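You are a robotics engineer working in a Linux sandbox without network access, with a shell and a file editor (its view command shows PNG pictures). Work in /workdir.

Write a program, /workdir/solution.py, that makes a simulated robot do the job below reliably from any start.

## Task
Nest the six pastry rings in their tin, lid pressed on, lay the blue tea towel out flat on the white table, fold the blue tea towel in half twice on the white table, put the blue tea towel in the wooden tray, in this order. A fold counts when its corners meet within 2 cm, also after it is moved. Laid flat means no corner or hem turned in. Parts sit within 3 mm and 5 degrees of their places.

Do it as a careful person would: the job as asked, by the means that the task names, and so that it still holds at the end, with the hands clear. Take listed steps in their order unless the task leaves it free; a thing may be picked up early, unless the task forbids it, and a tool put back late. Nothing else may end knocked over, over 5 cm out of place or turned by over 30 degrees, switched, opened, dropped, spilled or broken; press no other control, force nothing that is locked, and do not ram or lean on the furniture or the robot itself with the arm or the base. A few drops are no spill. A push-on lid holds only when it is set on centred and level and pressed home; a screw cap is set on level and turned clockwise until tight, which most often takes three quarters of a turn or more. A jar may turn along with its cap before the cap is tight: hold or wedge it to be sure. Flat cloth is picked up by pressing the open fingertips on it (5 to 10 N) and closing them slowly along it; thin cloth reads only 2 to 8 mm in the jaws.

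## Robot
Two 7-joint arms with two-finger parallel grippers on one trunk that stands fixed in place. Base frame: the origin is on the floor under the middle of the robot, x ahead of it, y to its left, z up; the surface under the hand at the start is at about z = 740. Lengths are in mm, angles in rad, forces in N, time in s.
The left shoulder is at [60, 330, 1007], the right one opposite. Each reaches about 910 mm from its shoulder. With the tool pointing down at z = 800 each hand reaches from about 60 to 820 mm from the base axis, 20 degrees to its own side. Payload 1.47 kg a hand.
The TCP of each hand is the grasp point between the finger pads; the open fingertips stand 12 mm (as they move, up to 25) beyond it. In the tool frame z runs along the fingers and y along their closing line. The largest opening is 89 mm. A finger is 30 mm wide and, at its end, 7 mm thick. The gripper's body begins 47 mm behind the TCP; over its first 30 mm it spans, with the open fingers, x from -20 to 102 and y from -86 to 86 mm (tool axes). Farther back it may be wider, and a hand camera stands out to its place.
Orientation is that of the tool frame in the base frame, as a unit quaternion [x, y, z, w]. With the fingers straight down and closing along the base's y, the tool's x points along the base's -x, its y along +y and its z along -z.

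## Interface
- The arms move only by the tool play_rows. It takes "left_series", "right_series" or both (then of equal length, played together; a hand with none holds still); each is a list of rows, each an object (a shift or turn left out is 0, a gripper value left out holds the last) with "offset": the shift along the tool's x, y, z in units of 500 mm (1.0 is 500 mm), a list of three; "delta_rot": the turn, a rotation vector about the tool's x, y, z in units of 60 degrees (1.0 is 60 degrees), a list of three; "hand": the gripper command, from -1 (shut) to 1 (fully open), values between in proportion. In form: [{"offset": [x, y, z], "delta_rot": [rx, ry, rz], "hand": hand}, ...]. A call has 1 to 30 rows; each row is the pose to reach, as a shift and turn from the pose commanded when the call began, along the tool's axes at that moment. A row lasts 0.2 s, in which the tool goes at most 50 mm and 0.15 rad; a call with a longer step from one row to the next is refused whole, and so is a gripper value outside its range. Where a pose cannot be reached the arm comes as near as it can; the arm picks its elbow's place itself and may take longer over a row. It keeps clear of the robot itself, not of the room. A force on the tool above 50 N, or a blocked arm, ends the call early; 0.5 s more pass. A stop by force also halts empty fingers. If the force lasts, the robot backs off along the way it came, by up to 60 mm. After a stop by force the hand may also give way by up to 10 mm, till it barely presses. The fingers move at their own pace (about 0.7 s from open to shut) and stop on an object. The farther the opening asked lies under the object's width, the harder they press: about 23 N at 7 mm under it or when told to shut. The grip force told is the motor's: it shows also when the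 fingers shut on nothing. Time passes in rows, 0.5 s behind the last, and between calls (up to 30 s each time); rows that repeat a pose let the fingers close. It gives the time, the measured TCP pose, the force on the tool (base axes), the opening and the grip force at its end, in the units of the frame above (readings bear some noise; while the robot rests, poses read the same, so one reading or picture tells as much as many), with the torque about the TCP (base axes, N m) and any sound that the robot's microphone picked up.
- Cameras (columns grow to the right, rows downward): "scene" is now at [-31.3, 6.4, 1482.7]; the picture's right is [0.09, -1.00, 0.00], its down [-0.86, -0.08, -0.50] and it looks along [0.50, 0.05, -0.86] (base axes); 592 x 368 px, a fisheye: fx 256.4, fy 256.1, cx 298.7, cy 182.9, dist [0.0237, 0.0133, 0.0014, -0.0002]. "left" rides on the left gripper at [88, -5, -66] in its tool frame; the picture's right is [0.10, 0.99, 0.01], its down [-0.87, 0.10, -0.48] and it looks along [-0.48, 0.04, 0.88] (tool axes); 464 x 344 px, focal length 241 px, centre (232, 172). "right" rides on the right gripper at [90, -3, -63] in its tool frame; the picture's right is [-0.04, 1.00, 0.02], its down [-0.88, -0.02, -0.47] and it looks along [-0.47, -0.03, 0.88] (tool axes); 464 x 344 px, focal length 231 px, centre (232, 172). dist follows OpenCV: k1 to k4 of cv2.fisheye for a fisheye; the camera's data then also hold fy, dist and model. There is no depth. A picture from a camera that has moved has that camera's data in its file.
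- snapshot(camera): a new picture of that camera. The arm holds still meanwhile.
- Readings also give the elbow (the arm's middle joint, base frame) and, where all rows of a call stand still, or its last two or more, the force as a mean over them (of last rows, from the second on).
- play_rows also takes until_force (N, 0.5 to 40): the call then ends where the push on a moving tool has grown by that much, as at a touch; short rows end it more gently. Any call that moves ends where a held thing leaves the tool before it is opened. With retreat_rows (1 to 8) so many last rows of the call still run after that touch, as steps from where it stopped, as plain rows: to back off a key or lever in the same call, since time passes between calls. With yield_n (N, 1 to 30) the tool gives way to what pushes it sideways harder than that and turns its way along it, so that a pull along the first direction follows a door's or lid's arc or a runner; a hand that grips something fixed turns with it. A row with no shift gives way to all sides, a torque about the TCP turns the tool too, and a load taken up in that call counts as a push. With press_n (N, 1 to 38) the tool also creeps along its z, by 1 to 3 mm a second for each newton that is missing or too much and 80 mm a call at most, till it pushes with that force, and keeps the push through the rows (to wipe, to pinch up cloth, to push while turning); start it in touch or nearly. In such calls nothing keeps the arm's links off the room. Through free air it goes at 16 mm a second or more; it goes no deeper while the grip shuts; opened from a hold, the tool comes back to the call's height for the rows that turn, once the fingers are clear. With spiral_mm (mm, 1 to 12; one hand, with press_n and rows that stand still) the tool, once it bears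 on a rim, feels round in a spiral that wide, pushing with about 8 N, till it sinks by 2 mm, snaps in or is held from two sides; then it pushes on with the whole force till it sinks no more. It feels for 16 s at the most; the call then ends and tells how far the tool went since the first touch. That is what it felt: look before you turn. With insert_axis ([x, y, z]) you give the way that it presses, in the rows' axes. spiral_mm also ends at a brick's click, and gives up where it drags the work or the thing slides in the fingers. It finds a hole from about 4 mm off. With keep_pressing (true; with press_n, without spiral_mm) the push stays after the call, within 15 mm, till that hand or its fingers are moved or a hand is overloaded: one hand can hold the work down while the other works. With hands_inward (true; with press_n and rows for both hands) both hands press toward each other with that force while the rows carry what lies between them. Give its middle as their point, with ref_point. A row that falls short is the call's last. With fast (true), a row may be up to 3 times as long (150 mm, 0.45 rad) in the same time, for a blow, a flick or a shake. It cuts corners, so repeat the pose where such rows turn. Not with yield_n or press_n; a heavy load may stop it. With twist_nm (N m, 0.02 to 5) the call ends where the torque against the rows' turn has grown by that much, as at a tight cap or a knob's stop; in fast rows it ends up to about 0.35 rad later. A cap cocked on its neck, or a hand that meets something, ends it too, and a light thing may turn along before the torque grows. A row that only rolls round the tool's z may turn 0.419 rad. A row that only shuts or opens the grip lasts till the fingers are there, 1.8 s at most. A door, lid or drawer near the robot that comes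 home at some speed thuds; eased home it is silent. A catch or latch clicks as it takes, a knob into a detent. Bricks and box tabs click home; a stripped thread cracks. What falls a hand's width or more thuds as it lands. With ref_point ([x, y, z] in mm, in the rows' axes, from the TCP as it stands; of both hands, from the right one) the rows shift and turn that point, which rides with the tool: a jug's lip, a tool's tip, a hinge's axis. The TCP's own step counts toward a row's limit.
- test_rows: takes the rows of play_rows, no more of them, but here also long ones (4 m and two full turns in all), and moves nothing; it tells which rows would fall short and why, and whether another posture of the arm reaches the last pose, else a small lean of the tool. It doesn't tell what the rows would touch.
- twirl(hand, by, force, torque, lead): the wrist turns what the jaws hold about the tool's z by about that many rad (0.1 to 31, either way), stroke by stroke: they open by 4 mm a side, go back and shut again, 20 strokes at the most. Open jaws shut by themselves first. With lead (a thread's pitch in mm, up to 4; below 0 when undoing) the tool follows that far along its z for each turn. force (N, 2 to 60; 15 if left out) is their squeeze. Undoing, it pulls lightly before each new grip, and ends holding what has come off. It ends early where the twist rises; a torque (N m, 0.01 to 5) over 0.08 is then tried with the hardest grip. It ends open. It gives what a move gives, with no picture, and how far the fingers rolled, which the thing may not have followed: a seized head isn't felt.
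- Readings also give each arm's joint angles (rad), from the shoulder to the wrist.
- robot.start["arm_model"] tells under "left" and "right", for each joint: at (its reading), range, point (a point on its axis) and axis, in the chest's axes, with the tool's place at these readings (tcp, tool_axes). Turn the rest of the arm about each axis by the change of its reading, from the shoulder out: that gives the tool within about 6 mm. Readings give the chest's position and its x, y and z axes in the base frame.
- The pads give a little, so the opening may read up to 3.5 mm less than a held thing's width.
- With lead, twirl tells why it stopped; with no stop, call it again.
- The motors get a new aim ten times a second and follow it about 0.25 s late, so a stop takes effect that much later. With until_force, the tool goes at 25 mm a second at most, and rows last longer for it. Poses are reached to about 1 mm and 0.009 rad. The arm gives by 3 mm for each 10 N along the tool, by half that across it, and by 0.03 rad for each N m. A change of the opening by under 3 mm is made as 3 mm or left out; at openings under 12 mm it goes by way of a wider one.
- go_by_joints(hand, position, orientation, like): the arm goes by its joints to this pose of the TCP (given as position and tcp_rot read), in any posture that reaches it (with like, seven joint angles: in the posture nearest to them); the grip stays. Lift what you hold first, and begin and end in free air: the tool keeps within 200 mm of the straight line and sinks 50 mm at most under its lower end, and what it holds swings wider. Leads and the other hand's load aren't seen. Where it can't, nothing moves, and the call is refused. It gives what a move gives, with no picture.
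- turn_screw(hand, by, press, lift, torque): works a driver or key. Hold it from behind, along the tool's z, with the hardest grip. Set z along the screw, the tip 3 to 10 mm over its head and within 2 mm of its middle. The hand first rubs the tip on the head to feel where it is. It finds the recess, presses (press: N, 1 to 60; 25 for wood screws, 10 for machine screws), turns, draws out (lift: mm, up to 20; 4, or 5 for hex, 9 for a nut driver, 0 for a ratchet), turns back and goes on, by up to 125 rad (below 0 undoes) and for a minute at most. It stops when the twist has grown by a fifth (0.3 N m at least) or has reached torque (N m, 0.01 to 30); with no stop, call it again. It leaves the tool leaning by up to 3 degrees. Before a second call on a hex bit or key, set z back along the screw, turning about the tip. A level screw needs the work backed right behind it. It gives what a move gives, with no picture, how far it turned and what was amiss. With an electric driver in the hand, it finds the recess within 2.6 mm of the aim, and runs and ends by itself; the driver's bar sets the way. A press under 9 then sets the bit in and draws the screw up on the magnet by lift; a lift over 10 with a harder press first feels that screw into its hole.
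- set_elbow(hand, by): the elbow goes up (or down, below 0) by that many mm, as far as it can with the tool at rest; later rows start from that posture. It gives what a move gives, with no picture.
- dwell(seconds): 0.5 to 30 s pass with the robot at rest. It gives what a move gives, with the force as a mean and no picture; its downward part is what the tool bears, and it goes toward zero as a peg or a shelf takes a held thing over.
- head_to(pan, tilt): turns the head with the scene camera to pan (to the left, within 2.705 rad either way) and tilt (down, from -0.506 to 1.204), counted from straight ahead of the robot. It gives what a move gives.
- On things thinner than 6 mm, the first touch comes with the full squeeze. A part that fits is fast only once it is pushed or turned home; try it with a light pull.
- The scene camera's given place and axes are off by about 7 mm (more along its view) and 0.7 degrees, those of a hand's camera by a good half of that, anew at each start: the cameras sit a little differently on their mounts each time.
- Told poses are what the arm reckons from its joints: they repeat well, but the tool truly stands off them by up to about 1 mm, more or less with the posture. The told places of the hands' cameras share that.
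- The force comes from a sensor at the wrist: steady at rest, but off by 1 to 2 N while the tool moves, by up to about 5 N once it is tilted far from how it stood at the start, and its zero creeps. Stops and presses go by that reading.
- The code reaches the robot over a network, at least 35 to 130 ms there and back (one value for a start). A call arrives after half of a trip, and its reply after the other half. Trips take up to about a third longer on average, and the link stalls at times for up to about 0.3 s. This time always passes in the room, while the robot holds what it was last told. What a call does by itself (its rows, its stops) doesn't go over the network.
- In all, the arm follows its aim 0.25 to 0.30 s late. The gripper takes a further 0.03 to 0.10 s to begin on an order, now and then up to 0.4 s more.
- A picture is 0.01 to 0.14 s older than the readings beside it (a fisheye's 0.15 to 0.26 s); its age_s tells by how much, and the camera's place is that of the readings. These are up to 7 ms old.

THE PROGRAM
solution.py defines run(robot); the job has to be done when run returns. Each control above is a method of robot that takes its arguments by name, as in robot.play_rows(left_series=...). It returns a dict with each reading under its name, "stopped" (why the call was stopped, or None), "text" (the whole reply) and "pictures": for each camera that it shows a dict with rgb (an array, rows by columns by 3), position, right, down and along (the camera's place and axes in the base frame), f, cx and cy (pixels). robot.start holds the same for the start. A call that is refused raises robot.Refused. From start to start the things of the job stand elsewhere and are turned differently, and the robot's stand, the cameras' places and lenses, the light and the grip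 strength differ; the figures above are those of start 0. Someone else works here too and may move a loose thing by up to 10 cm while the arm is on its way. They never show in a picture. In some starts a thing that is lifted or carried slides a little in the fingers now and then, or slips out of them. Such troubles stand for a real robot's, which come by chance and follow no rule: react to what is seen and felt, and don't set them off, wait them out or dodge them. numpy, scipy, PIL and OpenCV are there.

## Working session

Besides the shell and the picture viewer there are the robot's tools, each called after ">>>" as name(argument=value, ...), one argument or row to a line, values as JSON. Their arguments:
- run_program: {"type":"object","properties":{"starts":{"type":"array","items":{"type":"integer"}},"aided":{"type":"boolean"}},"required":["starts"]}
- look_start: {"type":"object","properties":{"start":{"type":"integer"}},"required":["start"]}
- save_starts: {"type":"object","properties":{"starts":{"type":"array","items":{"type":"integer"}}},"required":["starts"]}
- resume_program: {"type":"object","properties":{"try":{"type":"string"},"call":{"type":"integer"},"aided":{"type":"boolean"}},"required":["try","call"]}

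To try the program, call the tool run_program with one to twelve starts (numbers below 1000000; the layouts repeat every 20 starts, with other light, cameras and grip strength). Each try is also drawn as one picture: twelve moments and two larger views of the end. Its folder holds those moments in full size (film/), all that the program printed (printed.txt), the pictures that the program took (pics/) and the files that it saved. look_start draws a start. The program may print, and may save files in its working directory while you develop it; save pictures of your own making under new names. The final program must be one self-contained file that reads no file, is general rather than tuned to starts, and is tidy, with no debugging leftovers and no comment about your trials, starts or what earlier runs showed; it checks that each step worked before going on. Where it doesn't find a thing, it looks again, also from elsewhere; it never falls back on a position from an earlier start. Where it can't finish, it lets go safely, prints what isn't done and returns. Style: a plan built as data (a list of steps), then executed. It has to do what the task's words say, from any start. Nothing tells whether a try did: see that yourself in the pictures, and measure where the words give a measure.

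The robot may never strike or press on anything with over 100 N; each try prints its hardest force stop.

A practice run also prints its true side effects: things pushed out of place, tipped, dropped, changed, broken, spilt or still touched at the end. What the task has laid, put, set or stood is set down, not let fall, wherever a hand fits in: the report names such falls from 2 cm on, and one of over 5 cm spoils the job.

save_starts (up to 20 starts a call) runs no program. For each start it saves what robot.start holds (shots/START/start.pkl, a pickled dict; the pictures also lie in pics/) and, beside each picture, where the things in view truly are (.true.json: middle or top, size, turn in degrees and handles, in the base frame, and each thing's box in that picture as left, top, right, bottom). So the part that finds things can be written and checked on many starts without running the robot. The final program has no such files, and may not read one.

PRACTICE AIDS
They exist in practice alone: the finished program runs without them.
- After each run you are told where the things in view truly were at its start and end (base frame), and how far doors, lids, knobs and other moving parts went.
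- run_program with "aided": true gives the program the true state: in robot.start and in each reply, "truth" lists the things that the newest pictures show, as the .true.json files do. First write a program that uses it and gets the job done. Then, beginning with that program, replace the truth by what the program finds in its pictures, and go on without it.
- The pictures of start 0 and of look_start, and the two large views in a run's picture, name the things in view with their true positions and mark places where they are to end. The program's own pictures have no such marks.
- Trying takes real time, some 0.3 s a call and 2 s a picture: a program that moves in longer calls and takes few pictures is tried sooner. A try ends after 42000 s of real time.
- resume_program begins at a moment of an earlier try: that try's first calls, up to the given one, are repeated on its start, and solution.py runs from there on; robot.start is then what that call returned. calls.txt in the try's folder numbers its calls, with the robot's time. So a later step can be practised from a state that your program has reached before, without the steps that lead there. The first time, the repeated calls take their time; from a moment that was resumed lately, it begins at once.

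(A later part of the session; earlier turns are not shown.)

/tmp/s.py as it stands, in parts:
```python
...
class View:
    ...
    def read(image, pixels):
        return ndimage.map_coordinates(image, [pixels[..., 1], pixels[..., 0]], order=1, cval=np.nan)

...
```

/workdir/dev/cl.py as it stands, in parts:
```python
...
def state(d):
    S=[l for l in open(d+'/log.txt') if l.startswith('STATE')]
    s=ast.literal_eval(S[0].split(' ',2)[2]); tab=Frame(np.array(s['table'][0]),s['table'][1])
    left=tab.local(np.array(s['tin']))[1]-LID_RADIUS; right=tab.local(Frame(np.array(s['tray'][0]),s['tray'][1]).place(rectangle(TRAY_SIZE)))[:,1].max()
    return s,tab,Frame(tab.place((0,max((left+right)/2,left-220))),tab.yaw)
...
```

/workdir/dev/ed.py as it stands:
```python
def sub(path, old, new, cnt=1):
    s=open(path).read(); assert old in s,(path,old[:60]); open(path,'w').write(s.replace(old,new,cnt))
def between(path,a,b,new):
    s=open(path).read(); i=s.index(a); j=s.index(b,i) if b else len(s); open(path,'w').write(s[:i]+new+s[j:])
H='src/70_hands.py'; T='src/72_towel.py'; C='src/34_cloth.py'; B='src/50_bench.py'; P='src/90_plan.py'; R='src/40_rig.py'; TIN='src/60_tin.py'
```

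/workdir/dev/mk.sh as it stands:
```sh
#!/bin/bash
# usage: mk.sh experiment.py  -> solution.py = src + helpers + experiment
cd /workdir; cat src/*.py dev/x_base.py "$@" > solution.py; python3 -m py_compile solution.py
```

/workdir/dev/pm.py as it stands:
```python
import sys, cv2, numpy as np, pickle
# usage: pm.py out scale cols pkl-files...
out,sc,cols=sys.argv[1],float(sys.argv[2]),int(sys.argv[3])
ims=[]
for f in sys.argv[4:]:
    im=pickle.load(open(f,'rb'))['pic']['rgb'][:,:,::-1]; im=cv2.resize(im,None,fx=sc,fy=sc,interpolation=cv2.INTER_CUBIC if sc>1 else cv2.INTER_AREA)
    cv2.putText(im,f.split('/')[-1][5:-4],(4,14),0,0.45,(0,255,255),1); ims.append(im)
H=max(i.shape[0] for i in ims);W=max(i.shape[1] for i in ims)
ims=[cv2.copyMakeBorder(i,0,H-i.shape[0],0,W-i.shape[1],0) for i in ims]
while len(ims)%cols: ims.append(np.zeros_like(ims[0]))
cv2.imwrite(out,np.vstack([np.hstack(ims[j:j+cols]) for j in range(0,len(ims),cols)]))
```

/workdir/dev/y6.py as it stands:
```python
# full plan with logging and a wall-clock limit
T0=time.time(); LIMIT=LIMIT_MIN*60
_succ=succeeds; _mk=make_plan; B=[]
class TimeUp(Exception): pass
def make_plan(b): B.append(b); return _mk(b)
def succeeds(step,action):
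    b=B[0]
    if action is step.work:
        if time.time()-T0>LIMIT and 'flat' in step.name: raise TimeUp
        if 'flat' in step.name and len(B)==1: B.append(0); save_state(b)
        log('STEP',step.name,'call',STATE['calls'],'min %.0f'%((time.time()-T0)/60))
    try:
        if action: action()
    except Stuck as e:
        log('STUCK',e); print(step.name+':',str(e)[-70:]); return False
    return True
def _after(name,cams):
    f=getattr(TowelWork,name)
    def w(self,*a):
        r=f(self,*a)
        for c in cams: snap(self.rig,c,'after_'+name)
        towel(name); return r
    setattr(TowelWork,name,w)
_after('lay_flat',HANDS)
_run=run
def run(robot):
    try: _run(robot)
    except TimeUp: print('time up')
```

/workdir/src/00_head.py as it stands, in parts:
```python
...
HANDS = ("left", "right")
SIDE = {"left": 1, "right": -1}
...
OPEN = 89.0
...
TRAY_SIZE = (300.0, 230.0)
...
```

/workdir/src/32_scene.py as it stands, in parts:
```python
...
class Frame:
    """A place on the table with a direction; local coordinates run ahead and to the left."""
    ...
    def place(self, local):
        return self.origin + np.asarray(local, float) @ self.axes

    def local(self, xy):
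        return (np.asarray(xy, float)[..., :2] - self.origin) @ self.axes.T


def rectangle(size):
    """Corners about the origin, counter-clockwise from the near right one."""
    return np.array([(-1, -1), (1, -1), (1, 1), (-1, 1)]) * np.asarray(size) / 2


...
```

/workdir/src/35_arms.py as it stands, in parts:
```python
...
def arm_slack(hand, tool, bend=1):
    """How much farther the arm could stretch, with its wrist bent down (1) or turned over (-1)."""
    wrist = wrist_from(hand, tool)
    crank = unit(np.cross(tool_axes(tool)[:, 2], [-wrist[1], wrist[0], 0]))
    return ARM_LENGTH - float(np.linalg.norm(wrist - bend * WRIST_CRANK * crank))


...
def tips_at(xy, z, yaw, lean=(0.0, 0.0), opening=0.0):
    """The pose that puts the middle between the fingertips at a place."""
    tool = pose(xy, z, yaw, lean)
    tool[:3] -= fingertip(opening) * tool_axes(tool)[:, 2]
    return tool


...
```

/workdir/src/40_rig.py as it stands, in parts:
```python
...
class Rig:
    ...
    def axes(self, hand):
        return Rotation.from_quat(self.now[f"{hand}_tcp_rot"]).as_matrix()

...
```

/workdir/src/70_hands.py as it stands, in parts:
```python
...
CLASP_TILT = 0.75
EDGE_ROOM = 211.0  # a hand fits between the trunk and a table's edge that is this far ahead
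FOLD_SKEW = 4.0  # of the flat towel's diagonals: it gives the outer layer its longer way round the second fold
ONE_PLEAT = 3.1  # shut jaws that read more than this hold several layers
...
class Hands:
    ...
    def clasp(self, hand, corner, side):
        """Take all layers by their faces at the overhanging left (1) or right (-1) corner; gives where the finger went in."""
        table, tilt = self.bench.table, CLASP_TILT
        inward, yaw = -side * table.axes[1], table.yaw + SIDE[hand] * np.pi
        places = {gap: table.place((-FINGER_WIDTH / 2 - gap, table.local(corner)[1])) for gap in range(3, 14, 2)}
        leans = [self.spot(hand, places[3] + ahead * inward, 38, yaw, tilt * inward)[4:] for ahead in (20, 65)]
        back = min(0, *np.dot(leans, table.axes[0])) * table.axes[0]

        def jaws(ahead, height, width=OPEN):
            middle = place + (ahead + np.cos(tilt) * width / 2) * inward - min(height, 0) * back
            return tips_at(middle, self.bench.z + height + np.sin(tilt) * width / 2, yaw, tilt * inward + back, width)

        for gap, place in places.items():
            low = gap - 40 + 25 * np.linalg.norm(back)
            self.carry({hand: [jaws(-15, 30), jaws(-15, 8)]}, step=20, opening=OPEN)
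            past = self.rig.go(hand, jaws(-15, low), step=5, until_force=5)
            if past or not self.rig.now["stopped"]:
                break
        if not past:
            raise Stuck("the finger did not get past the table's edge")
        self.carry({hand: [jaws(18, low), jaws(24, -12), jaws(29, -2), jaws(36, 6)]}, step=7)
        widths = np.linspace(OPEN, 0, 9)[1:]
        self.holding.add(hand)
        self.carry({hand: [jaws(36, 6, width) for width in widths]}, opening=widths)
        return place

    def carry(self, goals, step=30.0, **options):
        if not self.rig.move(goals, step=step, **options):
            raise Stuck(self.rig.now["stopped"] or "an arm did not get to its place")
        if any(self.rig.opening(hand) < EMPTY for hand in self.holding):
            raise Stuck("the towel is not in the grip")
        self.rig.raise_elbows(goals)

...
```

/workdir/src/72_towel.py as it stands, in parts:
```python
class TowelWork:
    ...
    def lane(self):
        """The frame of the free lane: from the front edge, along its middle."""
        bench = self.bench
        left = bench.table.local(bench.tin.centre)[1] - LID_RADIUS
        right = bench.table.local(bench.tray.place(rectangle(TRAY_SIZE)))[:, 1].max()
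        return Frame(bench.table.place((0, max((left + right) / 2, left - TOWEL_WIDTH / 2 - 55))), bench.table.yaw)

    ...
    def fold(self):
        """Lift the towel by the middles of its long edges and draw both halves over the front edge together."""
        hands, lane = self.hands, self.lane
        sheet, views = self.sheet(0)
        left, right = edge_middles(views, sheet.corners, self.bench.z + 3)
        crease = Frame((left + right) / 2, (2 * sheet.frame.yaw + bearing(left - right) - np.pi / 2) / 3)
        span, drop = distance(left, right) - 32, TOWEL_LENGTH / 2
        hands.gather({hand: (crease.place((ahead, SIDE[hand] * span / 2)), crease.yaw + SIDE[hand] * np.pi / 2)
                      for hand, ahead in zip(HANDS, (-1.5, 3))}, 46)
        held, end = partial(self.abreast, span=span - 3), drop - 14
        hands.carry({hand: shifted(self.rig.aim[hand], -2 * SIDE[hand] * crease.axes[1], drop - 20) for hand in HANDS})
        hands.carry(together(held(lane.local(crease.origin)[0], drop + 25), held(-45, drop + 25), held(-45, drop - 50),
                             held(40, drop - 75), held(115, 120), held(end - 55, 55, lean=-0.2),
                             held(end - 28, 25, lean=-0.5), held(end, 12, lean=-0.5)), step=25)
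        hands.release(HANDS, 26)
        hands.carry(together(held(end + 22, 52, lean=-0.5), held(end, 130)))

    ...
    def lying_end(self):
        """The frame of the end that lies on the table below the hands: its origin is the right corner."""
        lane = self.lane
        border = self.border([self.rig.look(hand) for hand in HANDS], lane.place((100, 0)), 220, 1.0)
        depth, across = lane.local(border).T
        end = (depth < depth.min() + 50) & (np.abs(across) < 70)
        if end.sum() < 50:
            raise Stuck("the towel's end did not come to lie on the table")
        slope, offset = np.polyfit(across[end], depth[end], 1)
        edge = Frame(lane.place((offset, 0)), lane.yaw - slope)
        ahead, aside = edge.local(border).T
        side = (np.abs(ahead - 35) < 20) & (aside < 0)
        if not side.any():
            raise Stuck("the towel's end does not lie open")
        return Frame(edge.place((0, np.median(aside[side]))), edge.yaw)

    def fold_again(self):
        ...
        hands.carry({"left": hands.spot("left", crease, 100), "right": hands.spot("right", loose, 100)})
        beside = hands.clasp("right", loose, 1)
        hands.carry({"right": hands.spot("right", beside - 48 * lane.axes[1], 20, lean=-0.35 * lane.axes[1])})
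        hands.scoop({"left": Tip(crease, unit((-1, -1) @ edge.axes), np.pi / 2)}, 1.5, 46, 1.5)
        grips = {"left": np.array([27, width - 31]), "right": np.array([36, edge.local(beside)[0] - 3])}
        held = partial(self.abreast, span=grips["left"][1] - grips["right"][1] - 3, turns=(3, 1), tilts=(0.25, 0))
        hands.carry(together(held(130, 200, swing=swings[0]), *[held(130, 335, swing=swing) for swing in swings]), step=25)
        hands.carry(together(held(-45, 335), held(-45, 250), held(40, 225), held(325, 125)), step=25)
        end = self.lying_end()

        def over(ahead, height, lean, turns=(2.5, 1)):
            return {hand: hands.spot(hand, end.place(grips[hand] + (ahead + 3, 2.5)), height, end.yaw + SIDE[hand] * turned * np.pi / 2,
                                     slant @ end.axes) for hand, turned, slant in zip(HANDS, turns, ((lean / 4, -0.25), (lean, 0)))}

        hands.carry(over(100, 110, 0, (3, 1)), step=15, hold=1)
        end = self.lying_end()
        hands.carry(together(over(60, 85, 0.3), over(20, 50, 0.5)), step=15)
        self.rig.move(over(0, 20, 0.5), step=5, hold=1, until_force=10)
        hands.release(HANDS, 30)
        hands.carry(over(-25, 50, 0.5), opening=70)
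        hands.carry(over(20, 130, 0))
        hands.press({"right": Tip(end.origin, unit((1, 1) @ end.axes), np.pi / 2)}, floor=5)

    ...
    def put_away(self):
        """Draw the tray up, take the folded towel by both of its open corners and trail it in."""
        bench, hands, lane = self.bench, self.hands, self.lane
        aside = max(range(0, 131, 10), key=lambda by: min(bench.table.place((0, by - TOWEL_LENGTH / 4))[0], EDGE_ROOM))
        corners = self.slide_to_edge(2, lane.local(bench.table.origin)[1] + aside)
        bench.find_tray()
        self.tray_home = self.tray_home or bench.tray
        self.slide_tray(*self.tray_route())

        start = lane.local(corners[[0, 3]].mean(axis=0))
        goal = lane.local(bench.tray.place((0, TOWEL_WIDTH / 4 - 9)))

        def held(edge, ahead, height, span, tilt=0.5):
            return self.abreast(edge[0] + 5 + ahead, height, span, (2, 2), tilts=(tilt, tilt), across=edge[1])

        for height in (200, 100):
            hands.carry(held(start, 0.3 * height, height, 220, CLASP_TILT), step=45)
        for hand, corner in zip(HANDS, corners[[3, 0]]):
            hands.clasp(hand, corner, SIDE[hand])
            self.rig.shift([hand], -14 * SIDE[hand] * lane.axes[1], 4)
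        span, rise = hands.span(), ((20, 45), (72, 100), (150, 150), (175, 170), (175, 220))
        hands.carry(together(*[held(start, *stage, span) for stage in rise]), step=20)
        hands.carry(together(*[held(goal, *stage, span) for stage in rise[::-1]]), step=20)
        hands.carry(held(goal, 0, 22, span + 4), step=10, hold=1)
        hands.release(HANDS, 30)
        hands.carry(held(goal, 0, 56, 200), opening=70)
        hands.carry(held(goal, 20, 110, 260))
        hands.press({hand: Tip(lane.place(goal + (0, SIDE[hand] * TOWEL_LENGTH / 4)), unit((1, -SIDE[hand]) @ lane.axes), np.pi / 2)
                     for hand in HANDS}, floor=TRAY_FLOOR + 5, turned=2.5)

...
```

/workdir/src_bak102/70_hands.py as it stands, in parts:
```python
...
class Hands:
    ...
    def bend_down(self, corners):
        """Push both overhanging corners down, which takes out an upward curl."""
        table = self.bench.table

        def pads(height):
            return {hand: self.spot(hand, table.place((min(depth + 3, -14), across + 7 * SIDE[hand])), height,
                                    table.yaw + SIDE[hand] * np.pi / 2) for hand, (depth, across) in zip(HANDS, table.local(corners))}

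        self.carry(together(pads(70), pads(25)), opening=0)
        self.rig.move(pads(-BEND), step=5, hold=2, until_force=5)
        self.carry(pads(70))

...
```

```bash
cd /workdir && cat > dev/t61.py <<'E'
exec(open('/workdir/dev/cl.py').read())
R=[]
for d in sys.argv[1:]:
    try: s,tab,lane=state(d)
    except Exception as e: continue
    tray=Frame(np.array(s['tray'][0]),s['tray'][1]); c=lane.local(tray.place(rectangle(TRAY_SIZE)))
    def sl(a): return arm_slack('right',tips_at(lane.place((-18,a+165-18)),s['z']-7,lane.yaw-np.pi,-CLASP_TILT*lane.axes[1],OPEN))
    n=int(d.split('start')[1])
    R.append((n%20,n,lane.origin.round().tolist(),round(np.degrees(lane.yaw)),round(s['z']),'tray left',c[:,1].max().round(),'near',c[:,0].min().round(),'slack',[round(sl(a)) for a in (-10,-30,-50,-70)]))
for r in sorted(R): print(*r)
E
python3 dev/t61.py runs/110_* runs/108_* runs/102_* runs/9[0-9]_start1[01]? runs/10[01]_start1[01]? 2>&1 | cut -c1-150
```

```text
0 100 [353.0, -13.0] 6 737 tray left -204.0 near 104.0 slack [20, 38, 56, 74]
0 120 [352.0, -24.0] 6 739 tray left -214.0 near 106.0 slack [31, 49, 67, 84]
0 140 [354.0, -20.0] 6 734 tray left -209.0 near 90.0 slack [27, 45, 62, 80]
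1 101 [207.0, -11.0] -5 738 tray left -217.0 near 92.0 slack [39, 59, 79, 98]
1 121 [211.0, -18.0] -4 747 tray left -220.0 near 83.0 slack [46, 65, 85, 105]
1 141 [211.0, -13.0] -4 741 tray left -214.0 near 83.0 slack [41, 61, 80, 100]
1 161 [209.0, -11.0] -4 736 tray left -213.0 near 86.0 slack [39, 59, 79, 98]
2 122 [300.0, -30.0] -4 736 tray left -216.0 near 40.0 slack [30, 49, 68, 87]
2 142 [298.0, -36.0] -4 738 tray left -223.0 near 38.0 slack [37, 56, 75, 94]
3 103 [305.0, -111.0] 5 748 tray left -244.0 near 92.0 slack [127, 145, 163, 181]
3 123 [302.0, -108.0] 4 749 tray left -242.0 near 96.0 slack [123, 142, 160, 178]
3 143 [305.0, -110.0] 5 740 tray left -241.0 near 95.0 slack [125, 143, 161, 179]
4 124 [342.0, 13.0] 0 744 tray left -193.0 near 118.0 slack [-15, 3, 22, 40]
4 144 [342.0, 23.0] 0 743 tray left -208.0 near 116.0 slack [-24, -5, 13, 32]
5 105 [365.0, -118.0] -4 745 tray left -221.0 near 86.0 slack [82, 100, 118, 136]
5 125 [363.0, -118.0] -4 747 tray left -221.0 near 84.0 slack [84, 102, 119, 137]
5 145 [363.0, -117.0] -4 740 tray left -220.0 near 87.0 slack [82, 100, 118, 136]
6 126 [326.0, -126.0] 4 737 tray left -221.0 near 65.0 slack [129, 146, 164, 181]
6 146 [330.0, -125.0] 4 734 tray left -225.0 near 60.0 slack [126, 144, 162, 179]
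7 107 [364.0, -4.0] 4 735 tray left -215.0 near 19.0 slack [4, 22, 39, 57]
7 127 [365.0, -10.0] 4 739 tray left -230.0 near 26.0 slack [10, 28, 46, 63]
7 147 [364.0, -6.0] 4 735 tray left -219.0 near 21.0 slack [5, 23, 41, 58]
8 108 [222.0, -87.0] 0 740 tray left -231.0 near 74.0 slack [117, 136, 155, 175]
8 128 [222.0, -88.0] 0 745 tray left -224.0 near 59.0 slack [118, 138, 157, 176]
8 148 [222.0, -88.0] 0 749 tray left -224.0 near 61.0 slack [119, 138, 157, 177]
9 109 [246.0, -71.0] -5 736 tray left -206.0 near 108.0 slack [86, 106, 125, 144]
9 129 [246.0, -77.0] -5 747 tray left -213.0 near 112.0 slack [93, 112, 132, 151]
9 149 [246.0, -74.0] -5 731 tray left -209.0 near 107.0 slack [88, 108, 127, 146]
10 110 [266.0, -195.0] -7 740 tray left -236.0 near 38.0 slack [190, 209, 227, 246]
10 130 [266.0, -196.0] -7 747 tray left -245.0 near 35.0 slack [191, 210, 228, 247]
11 131 [294.0, -71.0] 4 735 tray left -191.0 near 90.0 slack [91, 110, 128, 146]
11 151 [294.0, -74.0] 4 748 tray left -194.0 near 86.0 slack [95, 113, 132, 150]
12 112 [348.0, -143.0] -6 749 tray left -216.0 near 119.0 slack [109, 127, 145, 163]
12 132 [350.0, -141.0] -6 740 tray left -212.0 near 112.0 slack [106, 124, 142, 160]
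13 113 [289.0, -19.0] -4 741 tray left -201.0 near 20.0 slack [25, 44, 63, 82]
13 133 [288.0, -23.0] -4 748 tray left -203.0 near 31.0 slack [28, 47, 67, 86]
14 134 [319.0, -101.0] -2 746 tray left -220.0 near 98.0 slack [95, 114, 132, 150]
14 154 [322.0, -94.0] -2 737 tray left -213.0 near 101.0 slack [88, 106, 125, 143]
15 115 [244.0, -21.0] 5 748 tray left -200.0 near 120.0 slack [57, 76, 95, 114]
15 135 [244.0, -19.0] 5 743 tray left -197.0 near 115.0 slack [56, 75, 94, 113]
15 155 [244.0, -17.0] 5 736 tray left -195.0 near 111.0 slack [54, 73, 92, 111]
16 136 [285.0, -115.0] 4 741 tray left -216.0 near 104.0 slack [133, 152, 170, 188]
17 117 [270.0, 4.0] 0 731 tray left -215.0 near 96.0 slack [15, 34, 53, 72]
17 137 [272.0, -3.0] 0 731 tray left -225.0 near 79.0 slack [21, 40, 59, 78]
18 118 [266.0, 1.0] 5 740 tray left -231.0 near 51.0 slack [30, 49, 68, 87]
18 138 [266.0, 1.0] 5 744 tray left -226.0 near 49.0 slack [32, 50, 69, 88]
19 119 [299.0, -86.0] 2 749 tray left -215.0 near 23.0 slack [98, 117, 135, 153]
19 139 [301.0, -84.0] 2 731 tray left -212.0 near 26.0 slack [95, 113, 131, 150]
```

```bash
cd /workdir && grep -n CLASP_TILT src_bak102/70_hands.py | head -2; sed -n 667,1511p runs/110_start149/log.txt | grep -E "^(< (take_|lay_|hang|untwist|stretch|scoop|open_out|slide)|STUCK|STEP)" | sed -E 's/TOWEL.*open/open/' | cut -c1-150
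```

```text
STEP lay the towel out flat call 400 min 30
< scoop (., {left:Tip([461.8, 42.0] to-56 a1.53)}, 0, 52, 0.00) -> None (2.80, 88.30)
< take_tip (., left, Tip([463.6, 40.0] to-58 a1.66), 0) -> None open 0.41
< take_any_tip (., [599.8, -108.2]) -> left open 0.41
< scoop (., {right:Tip([433.6, -121.4] to112 a1.49)}, 2, 52, 0.00) -> None (2.80, 2.80)
< take_tip (., right, Tip([432.7, -125.1] to103 a1.54), 2) -> None open 0.2
< take_lowest_corner (., right) -> 312.00 open 0.2
< lay_down (., left) -> None open 0.25
< scoop (., {left:Tip([284.9, -0.6] to-69 a0.97)}, 2, 52, 0.00) -> None (3.10, 2.80)
< take_tip (., left, Tip([287.0, 0.2] to-71 a0.97), 2) -> None open 0.21
< take_lowest_corner (., left) -> 532.00 open 0.21
< stretch (., 480) -> 441.12 (3.10, 2.80)
< lay_down (., left) -> None open 0.37
< lay_loose_corners (., 532.00) -> right open 0.37
STUCK the towel's tip did not come up
STUCK the towel does not lie flat
STEP lay the towel out flat call 481 min 41
< scoop (., {left:Tip([478.0, 39.4] to-123 a2.01)}, 0, 52, 0.00) -> None (3.70, 88.70)
< take_tip (., left, Tip([473.7, 37.8] to-121 a2.02), 0) -> None open 0.25
< scoop (., {left:Tip([334.7, -89.9] to7 a1.96)}, 0, 52, 0.00) -> None (3.70, 88.70)
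< take_tip (., left, Tip([328.3, -81.0] to11 a2.07), 0) -> None open 0.25
< scoop (., {right:Tip([653.5, -123.7] to160 a1.31)}, 0, 52, 0.00) -> None (88.70, 2.80)
< take_tip (., right, Tip([649.9, -123.3] to157 a0.93), 0) -> None open 0.26
< take_any_tip (., [493.8, -78.9]) -> right open 0.26
< scoop (., {left:Tip([301.9, -33.1] to-47 a1.19)}, 2, 52, 0.00) -> None (1.90, 2.80)
< take_tip (., left, Tip([328.9, -27.7] to-75 a1.39), 2) -> None open 0.26
< take_lowest_corner (., left) -> 498.00 open 0.26
< stretch (., 480) -> 405.32 (1.90, 2.80)
< lay_down (., right) -> None open 0.57
< lay_loose_corners (., 498.00) -> left open 0.57
< scoop (., {right:Tip([425.5, 99.9] to-41 a1.43)}, 1, 52, 0.00) -> None (1.90, 2.50)
< take_tip (., right, Tip([429.8, 102.6] to-39 a1.63), 1) -> None open 0.55
< take_next_corner (., right) -> True open 0.55
< take_short_edge (., [493.8, -78.9]) -> left open 0.55
< stretch (., 265) -> 249.12 (2.50, 2.50)
< hang (., 235, 265, (0.70, 1.20)) -> 249.12 open 0.11
< hanging_width (.) -> 160.00 open 0.11
< stretch (., 265) -> 216.06 (1.90, 2.50)
< hang (., 219.12, 265, (3, 1.20)) -> 216.06 open 0.08
STUCK the hands do not have the towel by its corners
STUCK the towel does not lie flat
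STEP lay the towel out flat call 563 min 51
< scoop (., {right:Tip([374.9, -235.5] to40 a1.50)}, 0, 52, 0.00) -> None (88.70, 1.90)
< take_tip (., right, Tip([371.5, -232.0] to39 a1.48), 0) -> None open 0.46
< take_any_tip (., [574.5, -114.7]) -> right open 0.46
< scoop (., {left:Tip([470.9, -51.5] to-127 a0.92)}, 2, 52, 0.00) -> None (2.50, 1.90)
< take_tip (., left, Tip([460.1, -47.3] to-117 a1.17), 2) -> None open 0.18
< take_lowest_corner (., left) -> 504.00 open 0.18
< stretch (., 480) -> 479.49 (2.50, 1.90)
< lay_down (., left) -> None open 0.41
< lay_loose_corners (., 504.00) -> right open 0.41
< scoop (., {left:Tip([402.8, -179.7] to-16 a2.02)}, 1, 52, 0.00) -> None (3.10, 1.90)
< take_tip (., left, Tip([392.7, -185.9] to-10 a1.84), 1) -> None open 0.39
< take_next_corner (., left) -> True open 0.39
< take_short_edge (., [574.5, -114.7]) -> right open 0.39
< stretch (., 265) -> 253.81 (3.10, 1.90)
< hang (., 235, 265, (1.20, 0.70)) -> 253.81 open 0.1
< hanging_width (.) -> 312.71 open 0.1
< untwist (., right) -> (253.81, (1.20, 0.70)) open 0.09
< open_out (., [574.5, -114.7]) -> None open 0.47
< take_corners (., 220, 1) -> False open 0.47
STUCK the towel's far corners do not lie open
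STUCK the towel does not lie flat
STEP lay the towel out flat call 623 min 58
< scoop (., {right:Tip([449.3, -231.5] to114 a2.31)}, 0, 52, 0.00) -> None (88.30, 3.10)
< take_tip (., right, Tip([433.1, -233.3] to118 a2.87), 0) -> None open 0.44
< scoop (., {right:Tip([481.4, -172.3] to146 a2.40)}, 0, 52, 0.00) -> None (88.30, 3.10)
< take_tip (., right, Tip([483.6, -190.6] to151 a2.47), 0) -> None open 0.43
< scoop (., {right:Tip([271.1, -232.7] to42 a1.52)}, 0, 52, 0.00) -> None (88.30, 2.80)
< take_tip (., right, Tip([259.3, -224.5] to40 a1.50), 0) -> None open 0.43
< take_any_tip (., [401.5, -76.8]) -> right open 0.43
< scoop (., {left:Tip([416.9, -44.5] to-107 a1.67)}, 2, 52, 0.00) -> None (3.70, 2.80)
< take_tip (., left, Tip([413.9, -44.1] to-104 a1.63), 2) -> None open 0.26
< take_lowest_corner (., left) -> 370.00 open 0.26
< lay_down (., right) -> None open 0.29
< scoop (., {right:Tip([312.3, -115.6] to73 a2.28)}, 2, 52, 0.00) -> None (3.70, 3.10)
< take_tip (., right, Tip([320.7, -113.8] to75 a2.50), 2) -> None open 0.26
< take_lowest_corner (., right) -> 342.00 open 0.26
< lay_down (., left) -> None open 0.31
< scoop (., {left:Tip([421.7, -20.8] to-98 a1.71)}, 2, 52, 0.00) -> None (1.90, 3.10)
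< take_tip (., left, Tip([425.4, -23.2] to-104 a1.85), 2) -> None open 0.3
< take_lowest_corner (., left) -> 398.00 open 0.3
< lay_down (., right) -> None open 0.38
< scoop (., {right:Tip([388.5, -133.5] to55 a2.04)}, 2, 52, 0.00) -> None (1.90, 3.10)
< take_tip (., right, Tip([395.4, -136.4] to52 a1.95), 2) -> None open 0.25
< take_lowest_corner (., right) -> 492.00 open 0.25
< stretch (., 477.00) -> 405.39 (1.90, 3.10)
< lay_down (., right) -> None open 0.42
< lay_loose_corners (., 492.00) -> left open 0.42
< scoop (., {right:Tip([408.7, -49.4] to-4 a1.64)}, 1, 52, 0.00) -> None (1.90, 1.90)
< take_tip (., right, Tip([410.9, -48.9] to-4 a1.62), 1) -> None open 0.4
< take_next_corner (., right) -> True open 0.4
< take_short_edge (., [401.5, -76.8]) -> left open 0.4
< stretch (., 265) -> 265.32 (1.90, 1.90)
< hang (., 235, 265, (0.70, 1.20)) -> 265.32 open 0.11
< hanging_width (.) -> 306.59 open 0.11
< untwist (., left) -> (265.32, (0.70, 1.20)) open 0.11
< open_out (., [401.5, -76.8]) -> None open 0.52
< take_corners (., 220, 1) -> False open 0.52
STUCK the towel's far corners do not lie open
STUCK the towel does not lie flat
STEP lay the towel out flat call 755 min 76
< scoop (., {right:Tip([271.4, -208.4] to32 a1.59)}, 0, 52, 0.00) -> None (88.70, 2.50)
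< take_tip (., right, Tip([269.2, -207.3] to31 a1.56), 0) -> None open 0.51
< take_any_tip (., [435.2, -64.8]) -> right open 0.51
< scoop (., {left:Tip([379.8, 24.9] to-90 a1.52)}, 2, 52, 0.00) -> None (2.50, 2.50)
< take_tip (., left, Tip([379.1, 26.2] to-90 a1.56), 2) -> None open 0.32
< take_lowest_corner (., left) -> 360.00 open 0.32
< lay_down (., right) -> None open 0.3
< scoop (., {right:Tip([376.9, -152.8] to85 a1.19)}, 2, 52, 0.00) -> None (1.90, 1.90)
< take_tip (., right, Tip([376.7, -154.1] to82 a1.13), 2) -> None open 0.21
< take_lowest_corner (., right) -> 562.00 open 0.21
< stretch (., 480) -> 479.53 (1.90, 1.90)
< lay_down (., left) -> None open 0.43
< lay_loose_corners (., 562.00) -> right open 0.43
< scoop (., {left:Tip([450.7, -195.4] to-8 a2.51)}, 1, 52, 0.00) -> None (3.70, 1.90)
< take_tip (., left, Tip([452.4, -193.9] to-6 a2.38), 1) -> None open 0.39
< take_next_corner (., left) -> True open 0.39
< take_short_edge (., [435.2, -64.8]) -> right open 0.39
< stretch (., 265) -> 210.15 (3.70, 1.90)
< hang (., 235, 265, (1.20, 0.70)) -> 210.15 open 0.13
STUCK the hands do not have the towel by its corners
STUCK the towel does not lie flat
```

```bash
cd /workdir && ls runs/110_start149 | grep take_corners; f=$(ls runs/110_start149/snap_*take_corners* | tail -6); python3 $(ls pm.py dev/pm.py 2>/dev/null | head -1) /tmp/a.png 0.9 2 $f; grep -c "far corners" runs/110_*/printed.txt runs/108_*/printed.txt runs/102_*/printed.txt | grep -v ":0"; for d in runs/110_* runs/108_* runs/102_*; do echo $d $(grep STUCK $d/log.txt | grep -v "does not lie" | cut -c7-40 | tr '\n' '|'); done
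```

```text
snap_067_left_take_corners.pkl
snap_068_right_take_corners.pkl
snap_069_left_take_corners.pkl
snap_070_right_take_corners.pkl
snap_140_left_take_corners.pkl
snap_141_right_take_corners.pkl
snap_165_left_take_corners.pkl
snap_166_right_take_corners.pkl
runs/110_start149/printed.txt:2
runs/108_start131/printed.txt:3
runs/108_start134/printed.txt:1
runs/102_start118/printed.txt:2
runs/102_start129/printed.txt:1
runs/110_start139 a part was not in the grip|
runs/110_start142 stopped in row 11 (left hand): the|stopped in row 7 (right hand): the|stopped in row 7 (left hand): the |
runs/110_start143
runs/110_start144 a part was not in the grip|an arm did not get to its place|an arm did not get to its place|an arm did not get to its place|an arm did not get to its place|an arm did not get to its place|
runs/110_start145
runs/110_start146 the towel is not in the grip|
runs/110_start147 the hands do not have the towel by|
runs/110_start149 the ring stays off centre|the towel's end did not come to li|the towel's tip did not come up|the hands do not have the towel by|the towel's far corners do not lie|the towel's far corners do not lie|the hands do not have the towel by|
runs/110_start151 a part was not in the grip|a corner of the towel is turned in|
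runs/110_start154 a part was not in the grip|the towel is not in sight|
runs/110_start155
runs/110_start161 a part did not arrive in the grip|
runs/108_start130
runs/108_start131 the towel's far corners do not lie|the towel's far corners do not lie|the towel's far corners do not lie|
runs/108_start132 a part was not in the grip|a part did not arrive in the grip|
runs/108_start133 a part was not in the grip|
runs/108_start134 stopped in row 9 (left hand): the |the towel's far corners do not lie|stopped in row 8 (left hand): the |stopped in row 30 (left hand): the|
runs/108_start135 stopped in row 6 (right hand): the|an arm did not get to its place|an arm did not get to its place|an arm did not get to its place|
runs/108_start136 a part was not in the grip|stopped in row 8 (left hand): the |
runs/108_start137 a part did not arrive in the grip|
runs/108_start138
runs/108_start140 a part was not in the grip|stopped in row 2 (right hand): the|
runs/108_start141 an arm did not get to its place|an arm did not get to its place|an arm did not get to its place|an arm did not get to its place|an arm did not get to its place|
runs/108_start148
runs/102_start118 the towel's far corners do not lie|the towel's far corners do not lie|
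runs/102_start119
runs/102_start120 a part did not arrive in the grip|an arm did not get to its place|the towel is not in sight|
runs/102_start121 the finger did not get past the ta|the finger did not get past the ta|an arm did not get to its place|the finger did not get past the ta|the finger did not get past the ta|
runs/102_start122
runs/102_start123 a part did not go into its place|stopped in row 5 (left hand): the |the towel is not in sight|a corner of the towel is turned in|
runs/102_start124 a part was not in the grip|a part did not arrive in the grip|the towel is not in the grip|
runs/102_start125
runs/102_start126 stopped in row 7 (right hand): the|stopped in row 8 (right hand): the|
runs/102_start127 stopped in row 1 (right hand): the|a corner of the towel is turned in|a corner of the towel is turned in|
runs/102_start128 a part was not in the grip|
runs/102_start129 the towel's far corners do not lie|a corner of the towel is turned in|
```

View /tmp/a.png

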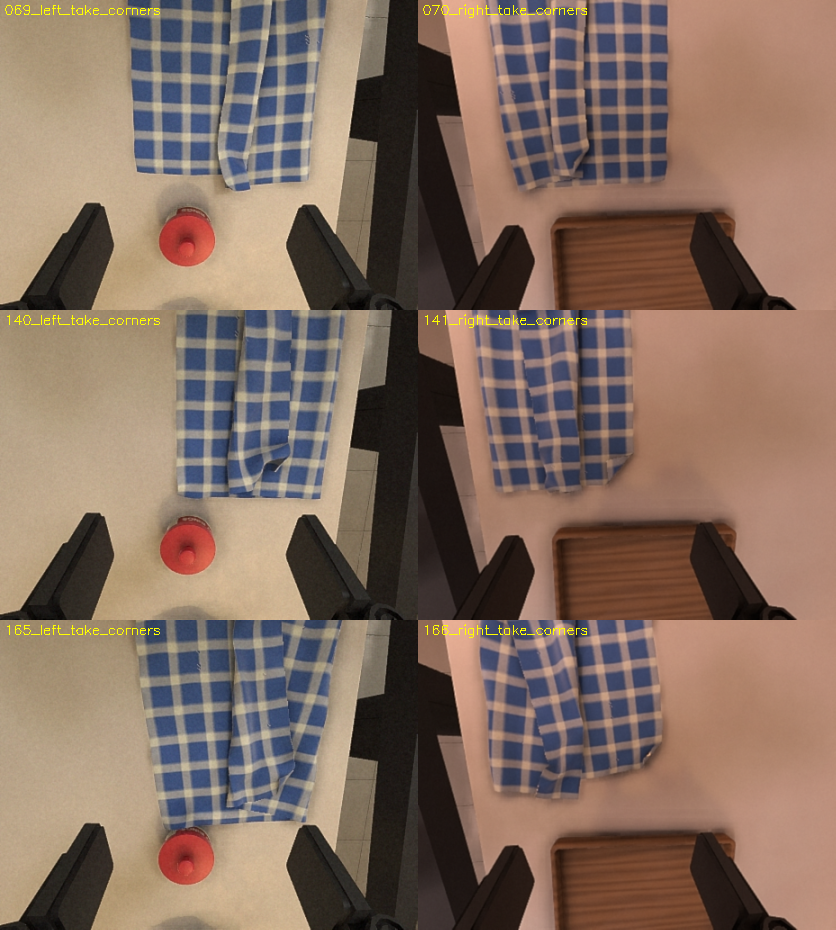

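```bash
cd /workdir && cp -r src src_bak110 && cat > /tmp/e.py <<'E'
exec(open('dev/ed.py').read())
sub(T,'''        end = (depth < depth.min() + 50) & (np.abs(across) < 70)
''','''        middle = np.abs(across) < 70
        end = middle & (depth < depth[middle].min(initial=200) + 50)
''')
sub(T,'''        end = self.lying_end()

        def over(''','''        end = Frame(lane.place((100, -(grips["left"][1] + grips["right"][1]) / 2)), lane.yaw)

        def over(''')
sub(T,'''        hands.carry(over(100, 110, 0, (3, 1)), step=15, hold=1)
        end = self.lying_end()
''','''        for _ in range(2):
            hands.carry(over(100, 110, 0, (3, 1)), step=15, hold=1)
            end = self.lying_end()
''')
sub(T,'''zip(HANDS, corners[[3, 0]])''','''(("right", corners[0]), ("left", corners[3]))''')
sub(T,'''zip(HANDS, (-1.5, 3))''','''zip(HANDS, (-1.5, 2))''')
sub(H,'FOLD_SKEW = 4.0','FOLD_SKEW = 6.0')
sub(H,'''        table, tilt = self.bench.table, CLASP_TILT
        inward, yaw = -side * table.axes[1], table.yaw + SIDE[hand] * np.pi
''','''        table = self.bench.table
        inward, yaw = -side * table.axes[1], table.yaw + SIDE[hand] * np.pi
        lowest = partial(tips_at, corner + 18 * inward, self.bench.z - 7, yaw, opening=OPEN)
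        tilt = max(np.linspace(CLASP_TILT, 0.55, 9), key=lambda slant: min(arm_slack(hand, lowest(slant * inward)), 3))
''')
E
python3 /tmp/e.py; grep -n "tilt" src_bak102/70_hands.py | head -5; python3 dev/rl.py 110_149 604 622; grep -n "take_corners (., 220, 1) -> False" -B4 runs/108_start131/log.txt runs/108_start134/log.txt runs/102_start118/log.txt runs/102_start129/log.txt | grep "#" | cut -c1-70
```

```text
65:            tip, tilt = tips[hand], min(np.arcsin(min(rise / (width + FINGER_THICKNESS), 1.0)), 0.36)
66:            middle = tip.place + (opening - 6 - np.cos(tilt) * width / 2) * tip.inward
67:            tool = self.resting(hand, middle, self.across(hand, tip, turned), opening, tilt * tip.inward)
68:            return shifted(tool, z=np.sin(tilt) * (width - opening) / 2)
79:        table, tilt = self.bench.table, 0.5
#604 play 11 l[434,35,974] f[0,1,0] o3.1 r[414,-213,974] f[0,-1,-1] o1.9  
#605 play 9 l[432,28,1240] f[1,1,0] o3.1 r[413,-204,1239] f[0,0,-1] o1.9  
#606 play 6 l[432,42,1240] f[0,0,0] o3.1 r[412,-217,1240] f[0,0,-1] o1.9  
#607 play 1 l[432,39,1240] f[1,1,0] o3.1 r[412,-214,1239] f[0,-1,-1] o1.9  
< stretch (., 265) -> 253.81 (3.10, 1.90)
< hang (., 235, 265, (1.20, 0.70)) -> 253.81 TOWEL [[369, 94, 832], [421, -198, 845], [406, -234, 1194], [433,
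< hanging_width (.) -> 312.71 TOWEL [[369, 94, 832], [421, -198, 846], [405, -234, 1194], [433, 30, 1238]] ope
#609 play 1 l[437,36,1240] f[0,1,0] o3.1 r[414,-216,1240] f[0,0,-1] o1.9  
< untwist (., right) -> (253.81, (1.20, 0.70)) TOWEL [[379, 94, 832], [423, -197, 847], [407, -236, 1195], [43
#610 play 30 l[230,54,953] f[1,0,0] o3.1 r[206,-202,954] f[0,0,-1] o1.9  
#611 play 9 l[388,40,787] f[1,1,0] o3.1 r[365,-211,787] f[0,-1,-1] o1.9  
#612 play 1 l[387,41,787] f[0,1,1] o49.6 r[364,-211,787] f[0,-1,-1] o49.6  
#613 play 3 l[386,40,897] f[1,1,0] o49.6 r[364,-210,897] f[0,-1,-1] o49.6  
< open_out (., [574.5, -114.7]) -> None TOWEL [[513, 84, 732], [445, -200, 738], [348, -241, 735], [375, 53, 7
#614 play 6 l[477,39,957] f[1,1,0] o88.3 r[452,-224,956] f[0,-1,-1] o88.7  
< take_corners (., 220, 1) -> False TOWEL [[513, 84, 732], [445, -200, 738], [348, -241, 735], [375, 53, 758]]
STUCK the towel's far corners do not lie open
#617 play 14 l[250,481,1076] f[1,1,0] o88.3 r[253,-480,1080] f[0,-1,-1] o88.7  
#618 set_ 0 r[253,-480,1080] f[0,-1,-1] o88.7  
#619 set_ 0 l[250,480,1076] f[0,1,0] o88.3  
#620 play 13 l[526,34,1019] f[1,1,0] o88.3 r[502,-229,1014] f[0,-1,-1] o88.7  
#621 go_b 0 l[526,34,1019] f[1,0,0] o88.3  
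runs/108_start131/log.txt-343-  #217 play 6  t=367 real 3.8    ('l', [
runs/108_start131/log.txt-344-  #218 snap 55 left
runs/108_start131/log.txt-345-  #219 snap 56 right
runs/108_start131/log.txt-510-  #319 play 28  t=564 real 4.4    ('l', 
runs/108_start131/log.txt-511-  #320 snap 77 left
runs/108_start131/log.txt-512-  #321 snap 78 right
runs/108_start131/log.txt-721-  #436 play 28  t=806 real 4.6    ('l', 
runs/108_start131/log.txt-722-  #437 snap 101 left
runs/108_start131/log.txt-723-  #438 snap 102 right
runs/108_start134/log.txt-655-  #424 play 28  t=808 real 4.4    ('l', 
runs/108_start134/log.txt-656-  #425 snap 95 left
runs/108_start134/log.txt-657-  #426 snap 96 right
runs/102_start118/log.txt-728-  #418 play 28  t=748 real 5.1    ('l', 
runs/102_start118/log.txt-729-  #419 snap 102 left
runs/102_start118/log.txt-730-  #420 snap 103 right
runs/102_start118/log.txt-856-  #494 play 28  t=906 real 5.0    ('l', 
runs/102_start118/log.txt-857-  #495 snap 118 left
runs/102_start118/log.txt-858-  #496 snap 119 right
runs/102_start129/log.txt-401-  #254 play 28  t=433 real 5.1    ('l', 
runs/102_start129/log.txt-402-  #255 snap 60 left
runs/102_start129/log.txt-403-  #256 snap 61 right
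```

```bash
cd /workdir && f=""; for d in 108_start131 108_start134 102_start118 102_start129; do for n in $(grep "take_corners (., 220, 1) -> False" -B2 runs/$d/log.txt | grep " snap " | awk '{print $3}'); do f="$f $(ls runs/$d/snap_$(printf %03d $n)_*)"; done; done; echo $f; python3 $(ls pm.py dev/pm.py 2>/dev/null | head -1) /tmp/a.png 0.75 4 $f
```

```text
runs/108_start131/snap_055_left_take_corners.pkl runs/108_start131/snap_056_right_take_corners.pkl runs/108_start131/snap_077_left_take_corners.pkl runs/108_start131/snap_078_right_take_corners.pkl runs/108_start131/snap_101_left_take_corners.pkl runs/108_start131/snap_102_right_take_corners.pkl runs/108_start134/snap_095_left_take_corners.pkl runs/108_start134/snap_096_right_take_corners.pkl runs/102_start118/snap_102_left_take_corners.pkl runs/102_start118/snap_103_right_take_corners.pkl runs/102_start118/snap_118_left_take_corners.pkl runs/102_start118/snap_119_right_take_corners.pkl runs/102_start129/snap_060_left_take_corners.pkl runs/102_start129/snap_061_right_take_corners.pkl
```

View /tmp/a.png

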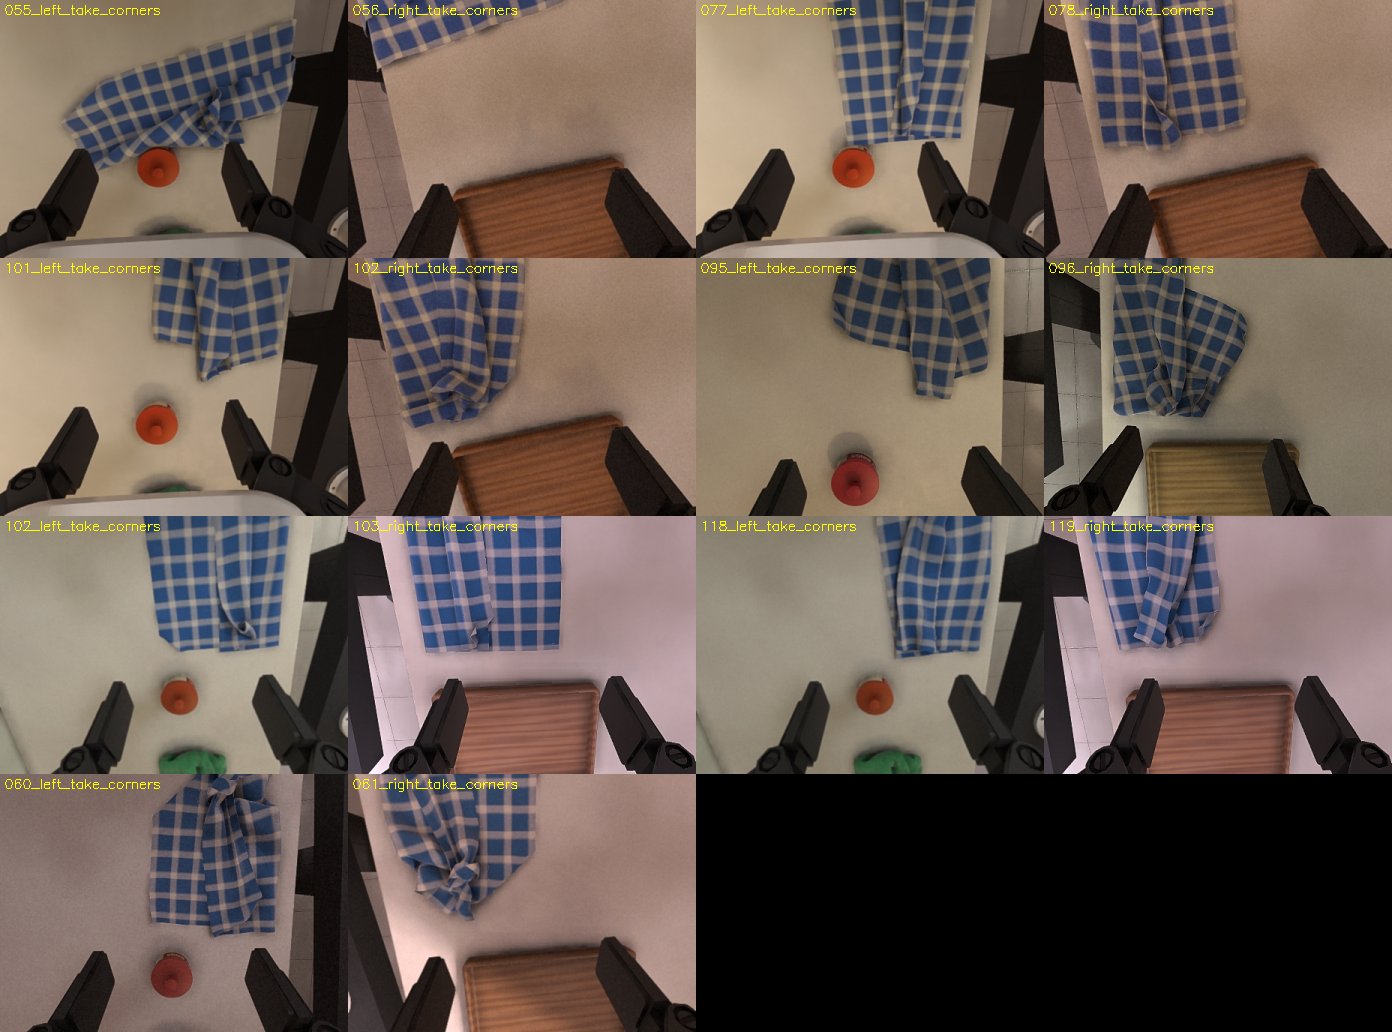

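```bash
cd /workdir && cat dev/lim.py && bash dev/mk.sh dev/y_base.py dev/lim.py dev/y6.py && python3 -c "import ast;ast.parse(open('solution.py').read())"
```

```text
LIMIT_MIN=80
```

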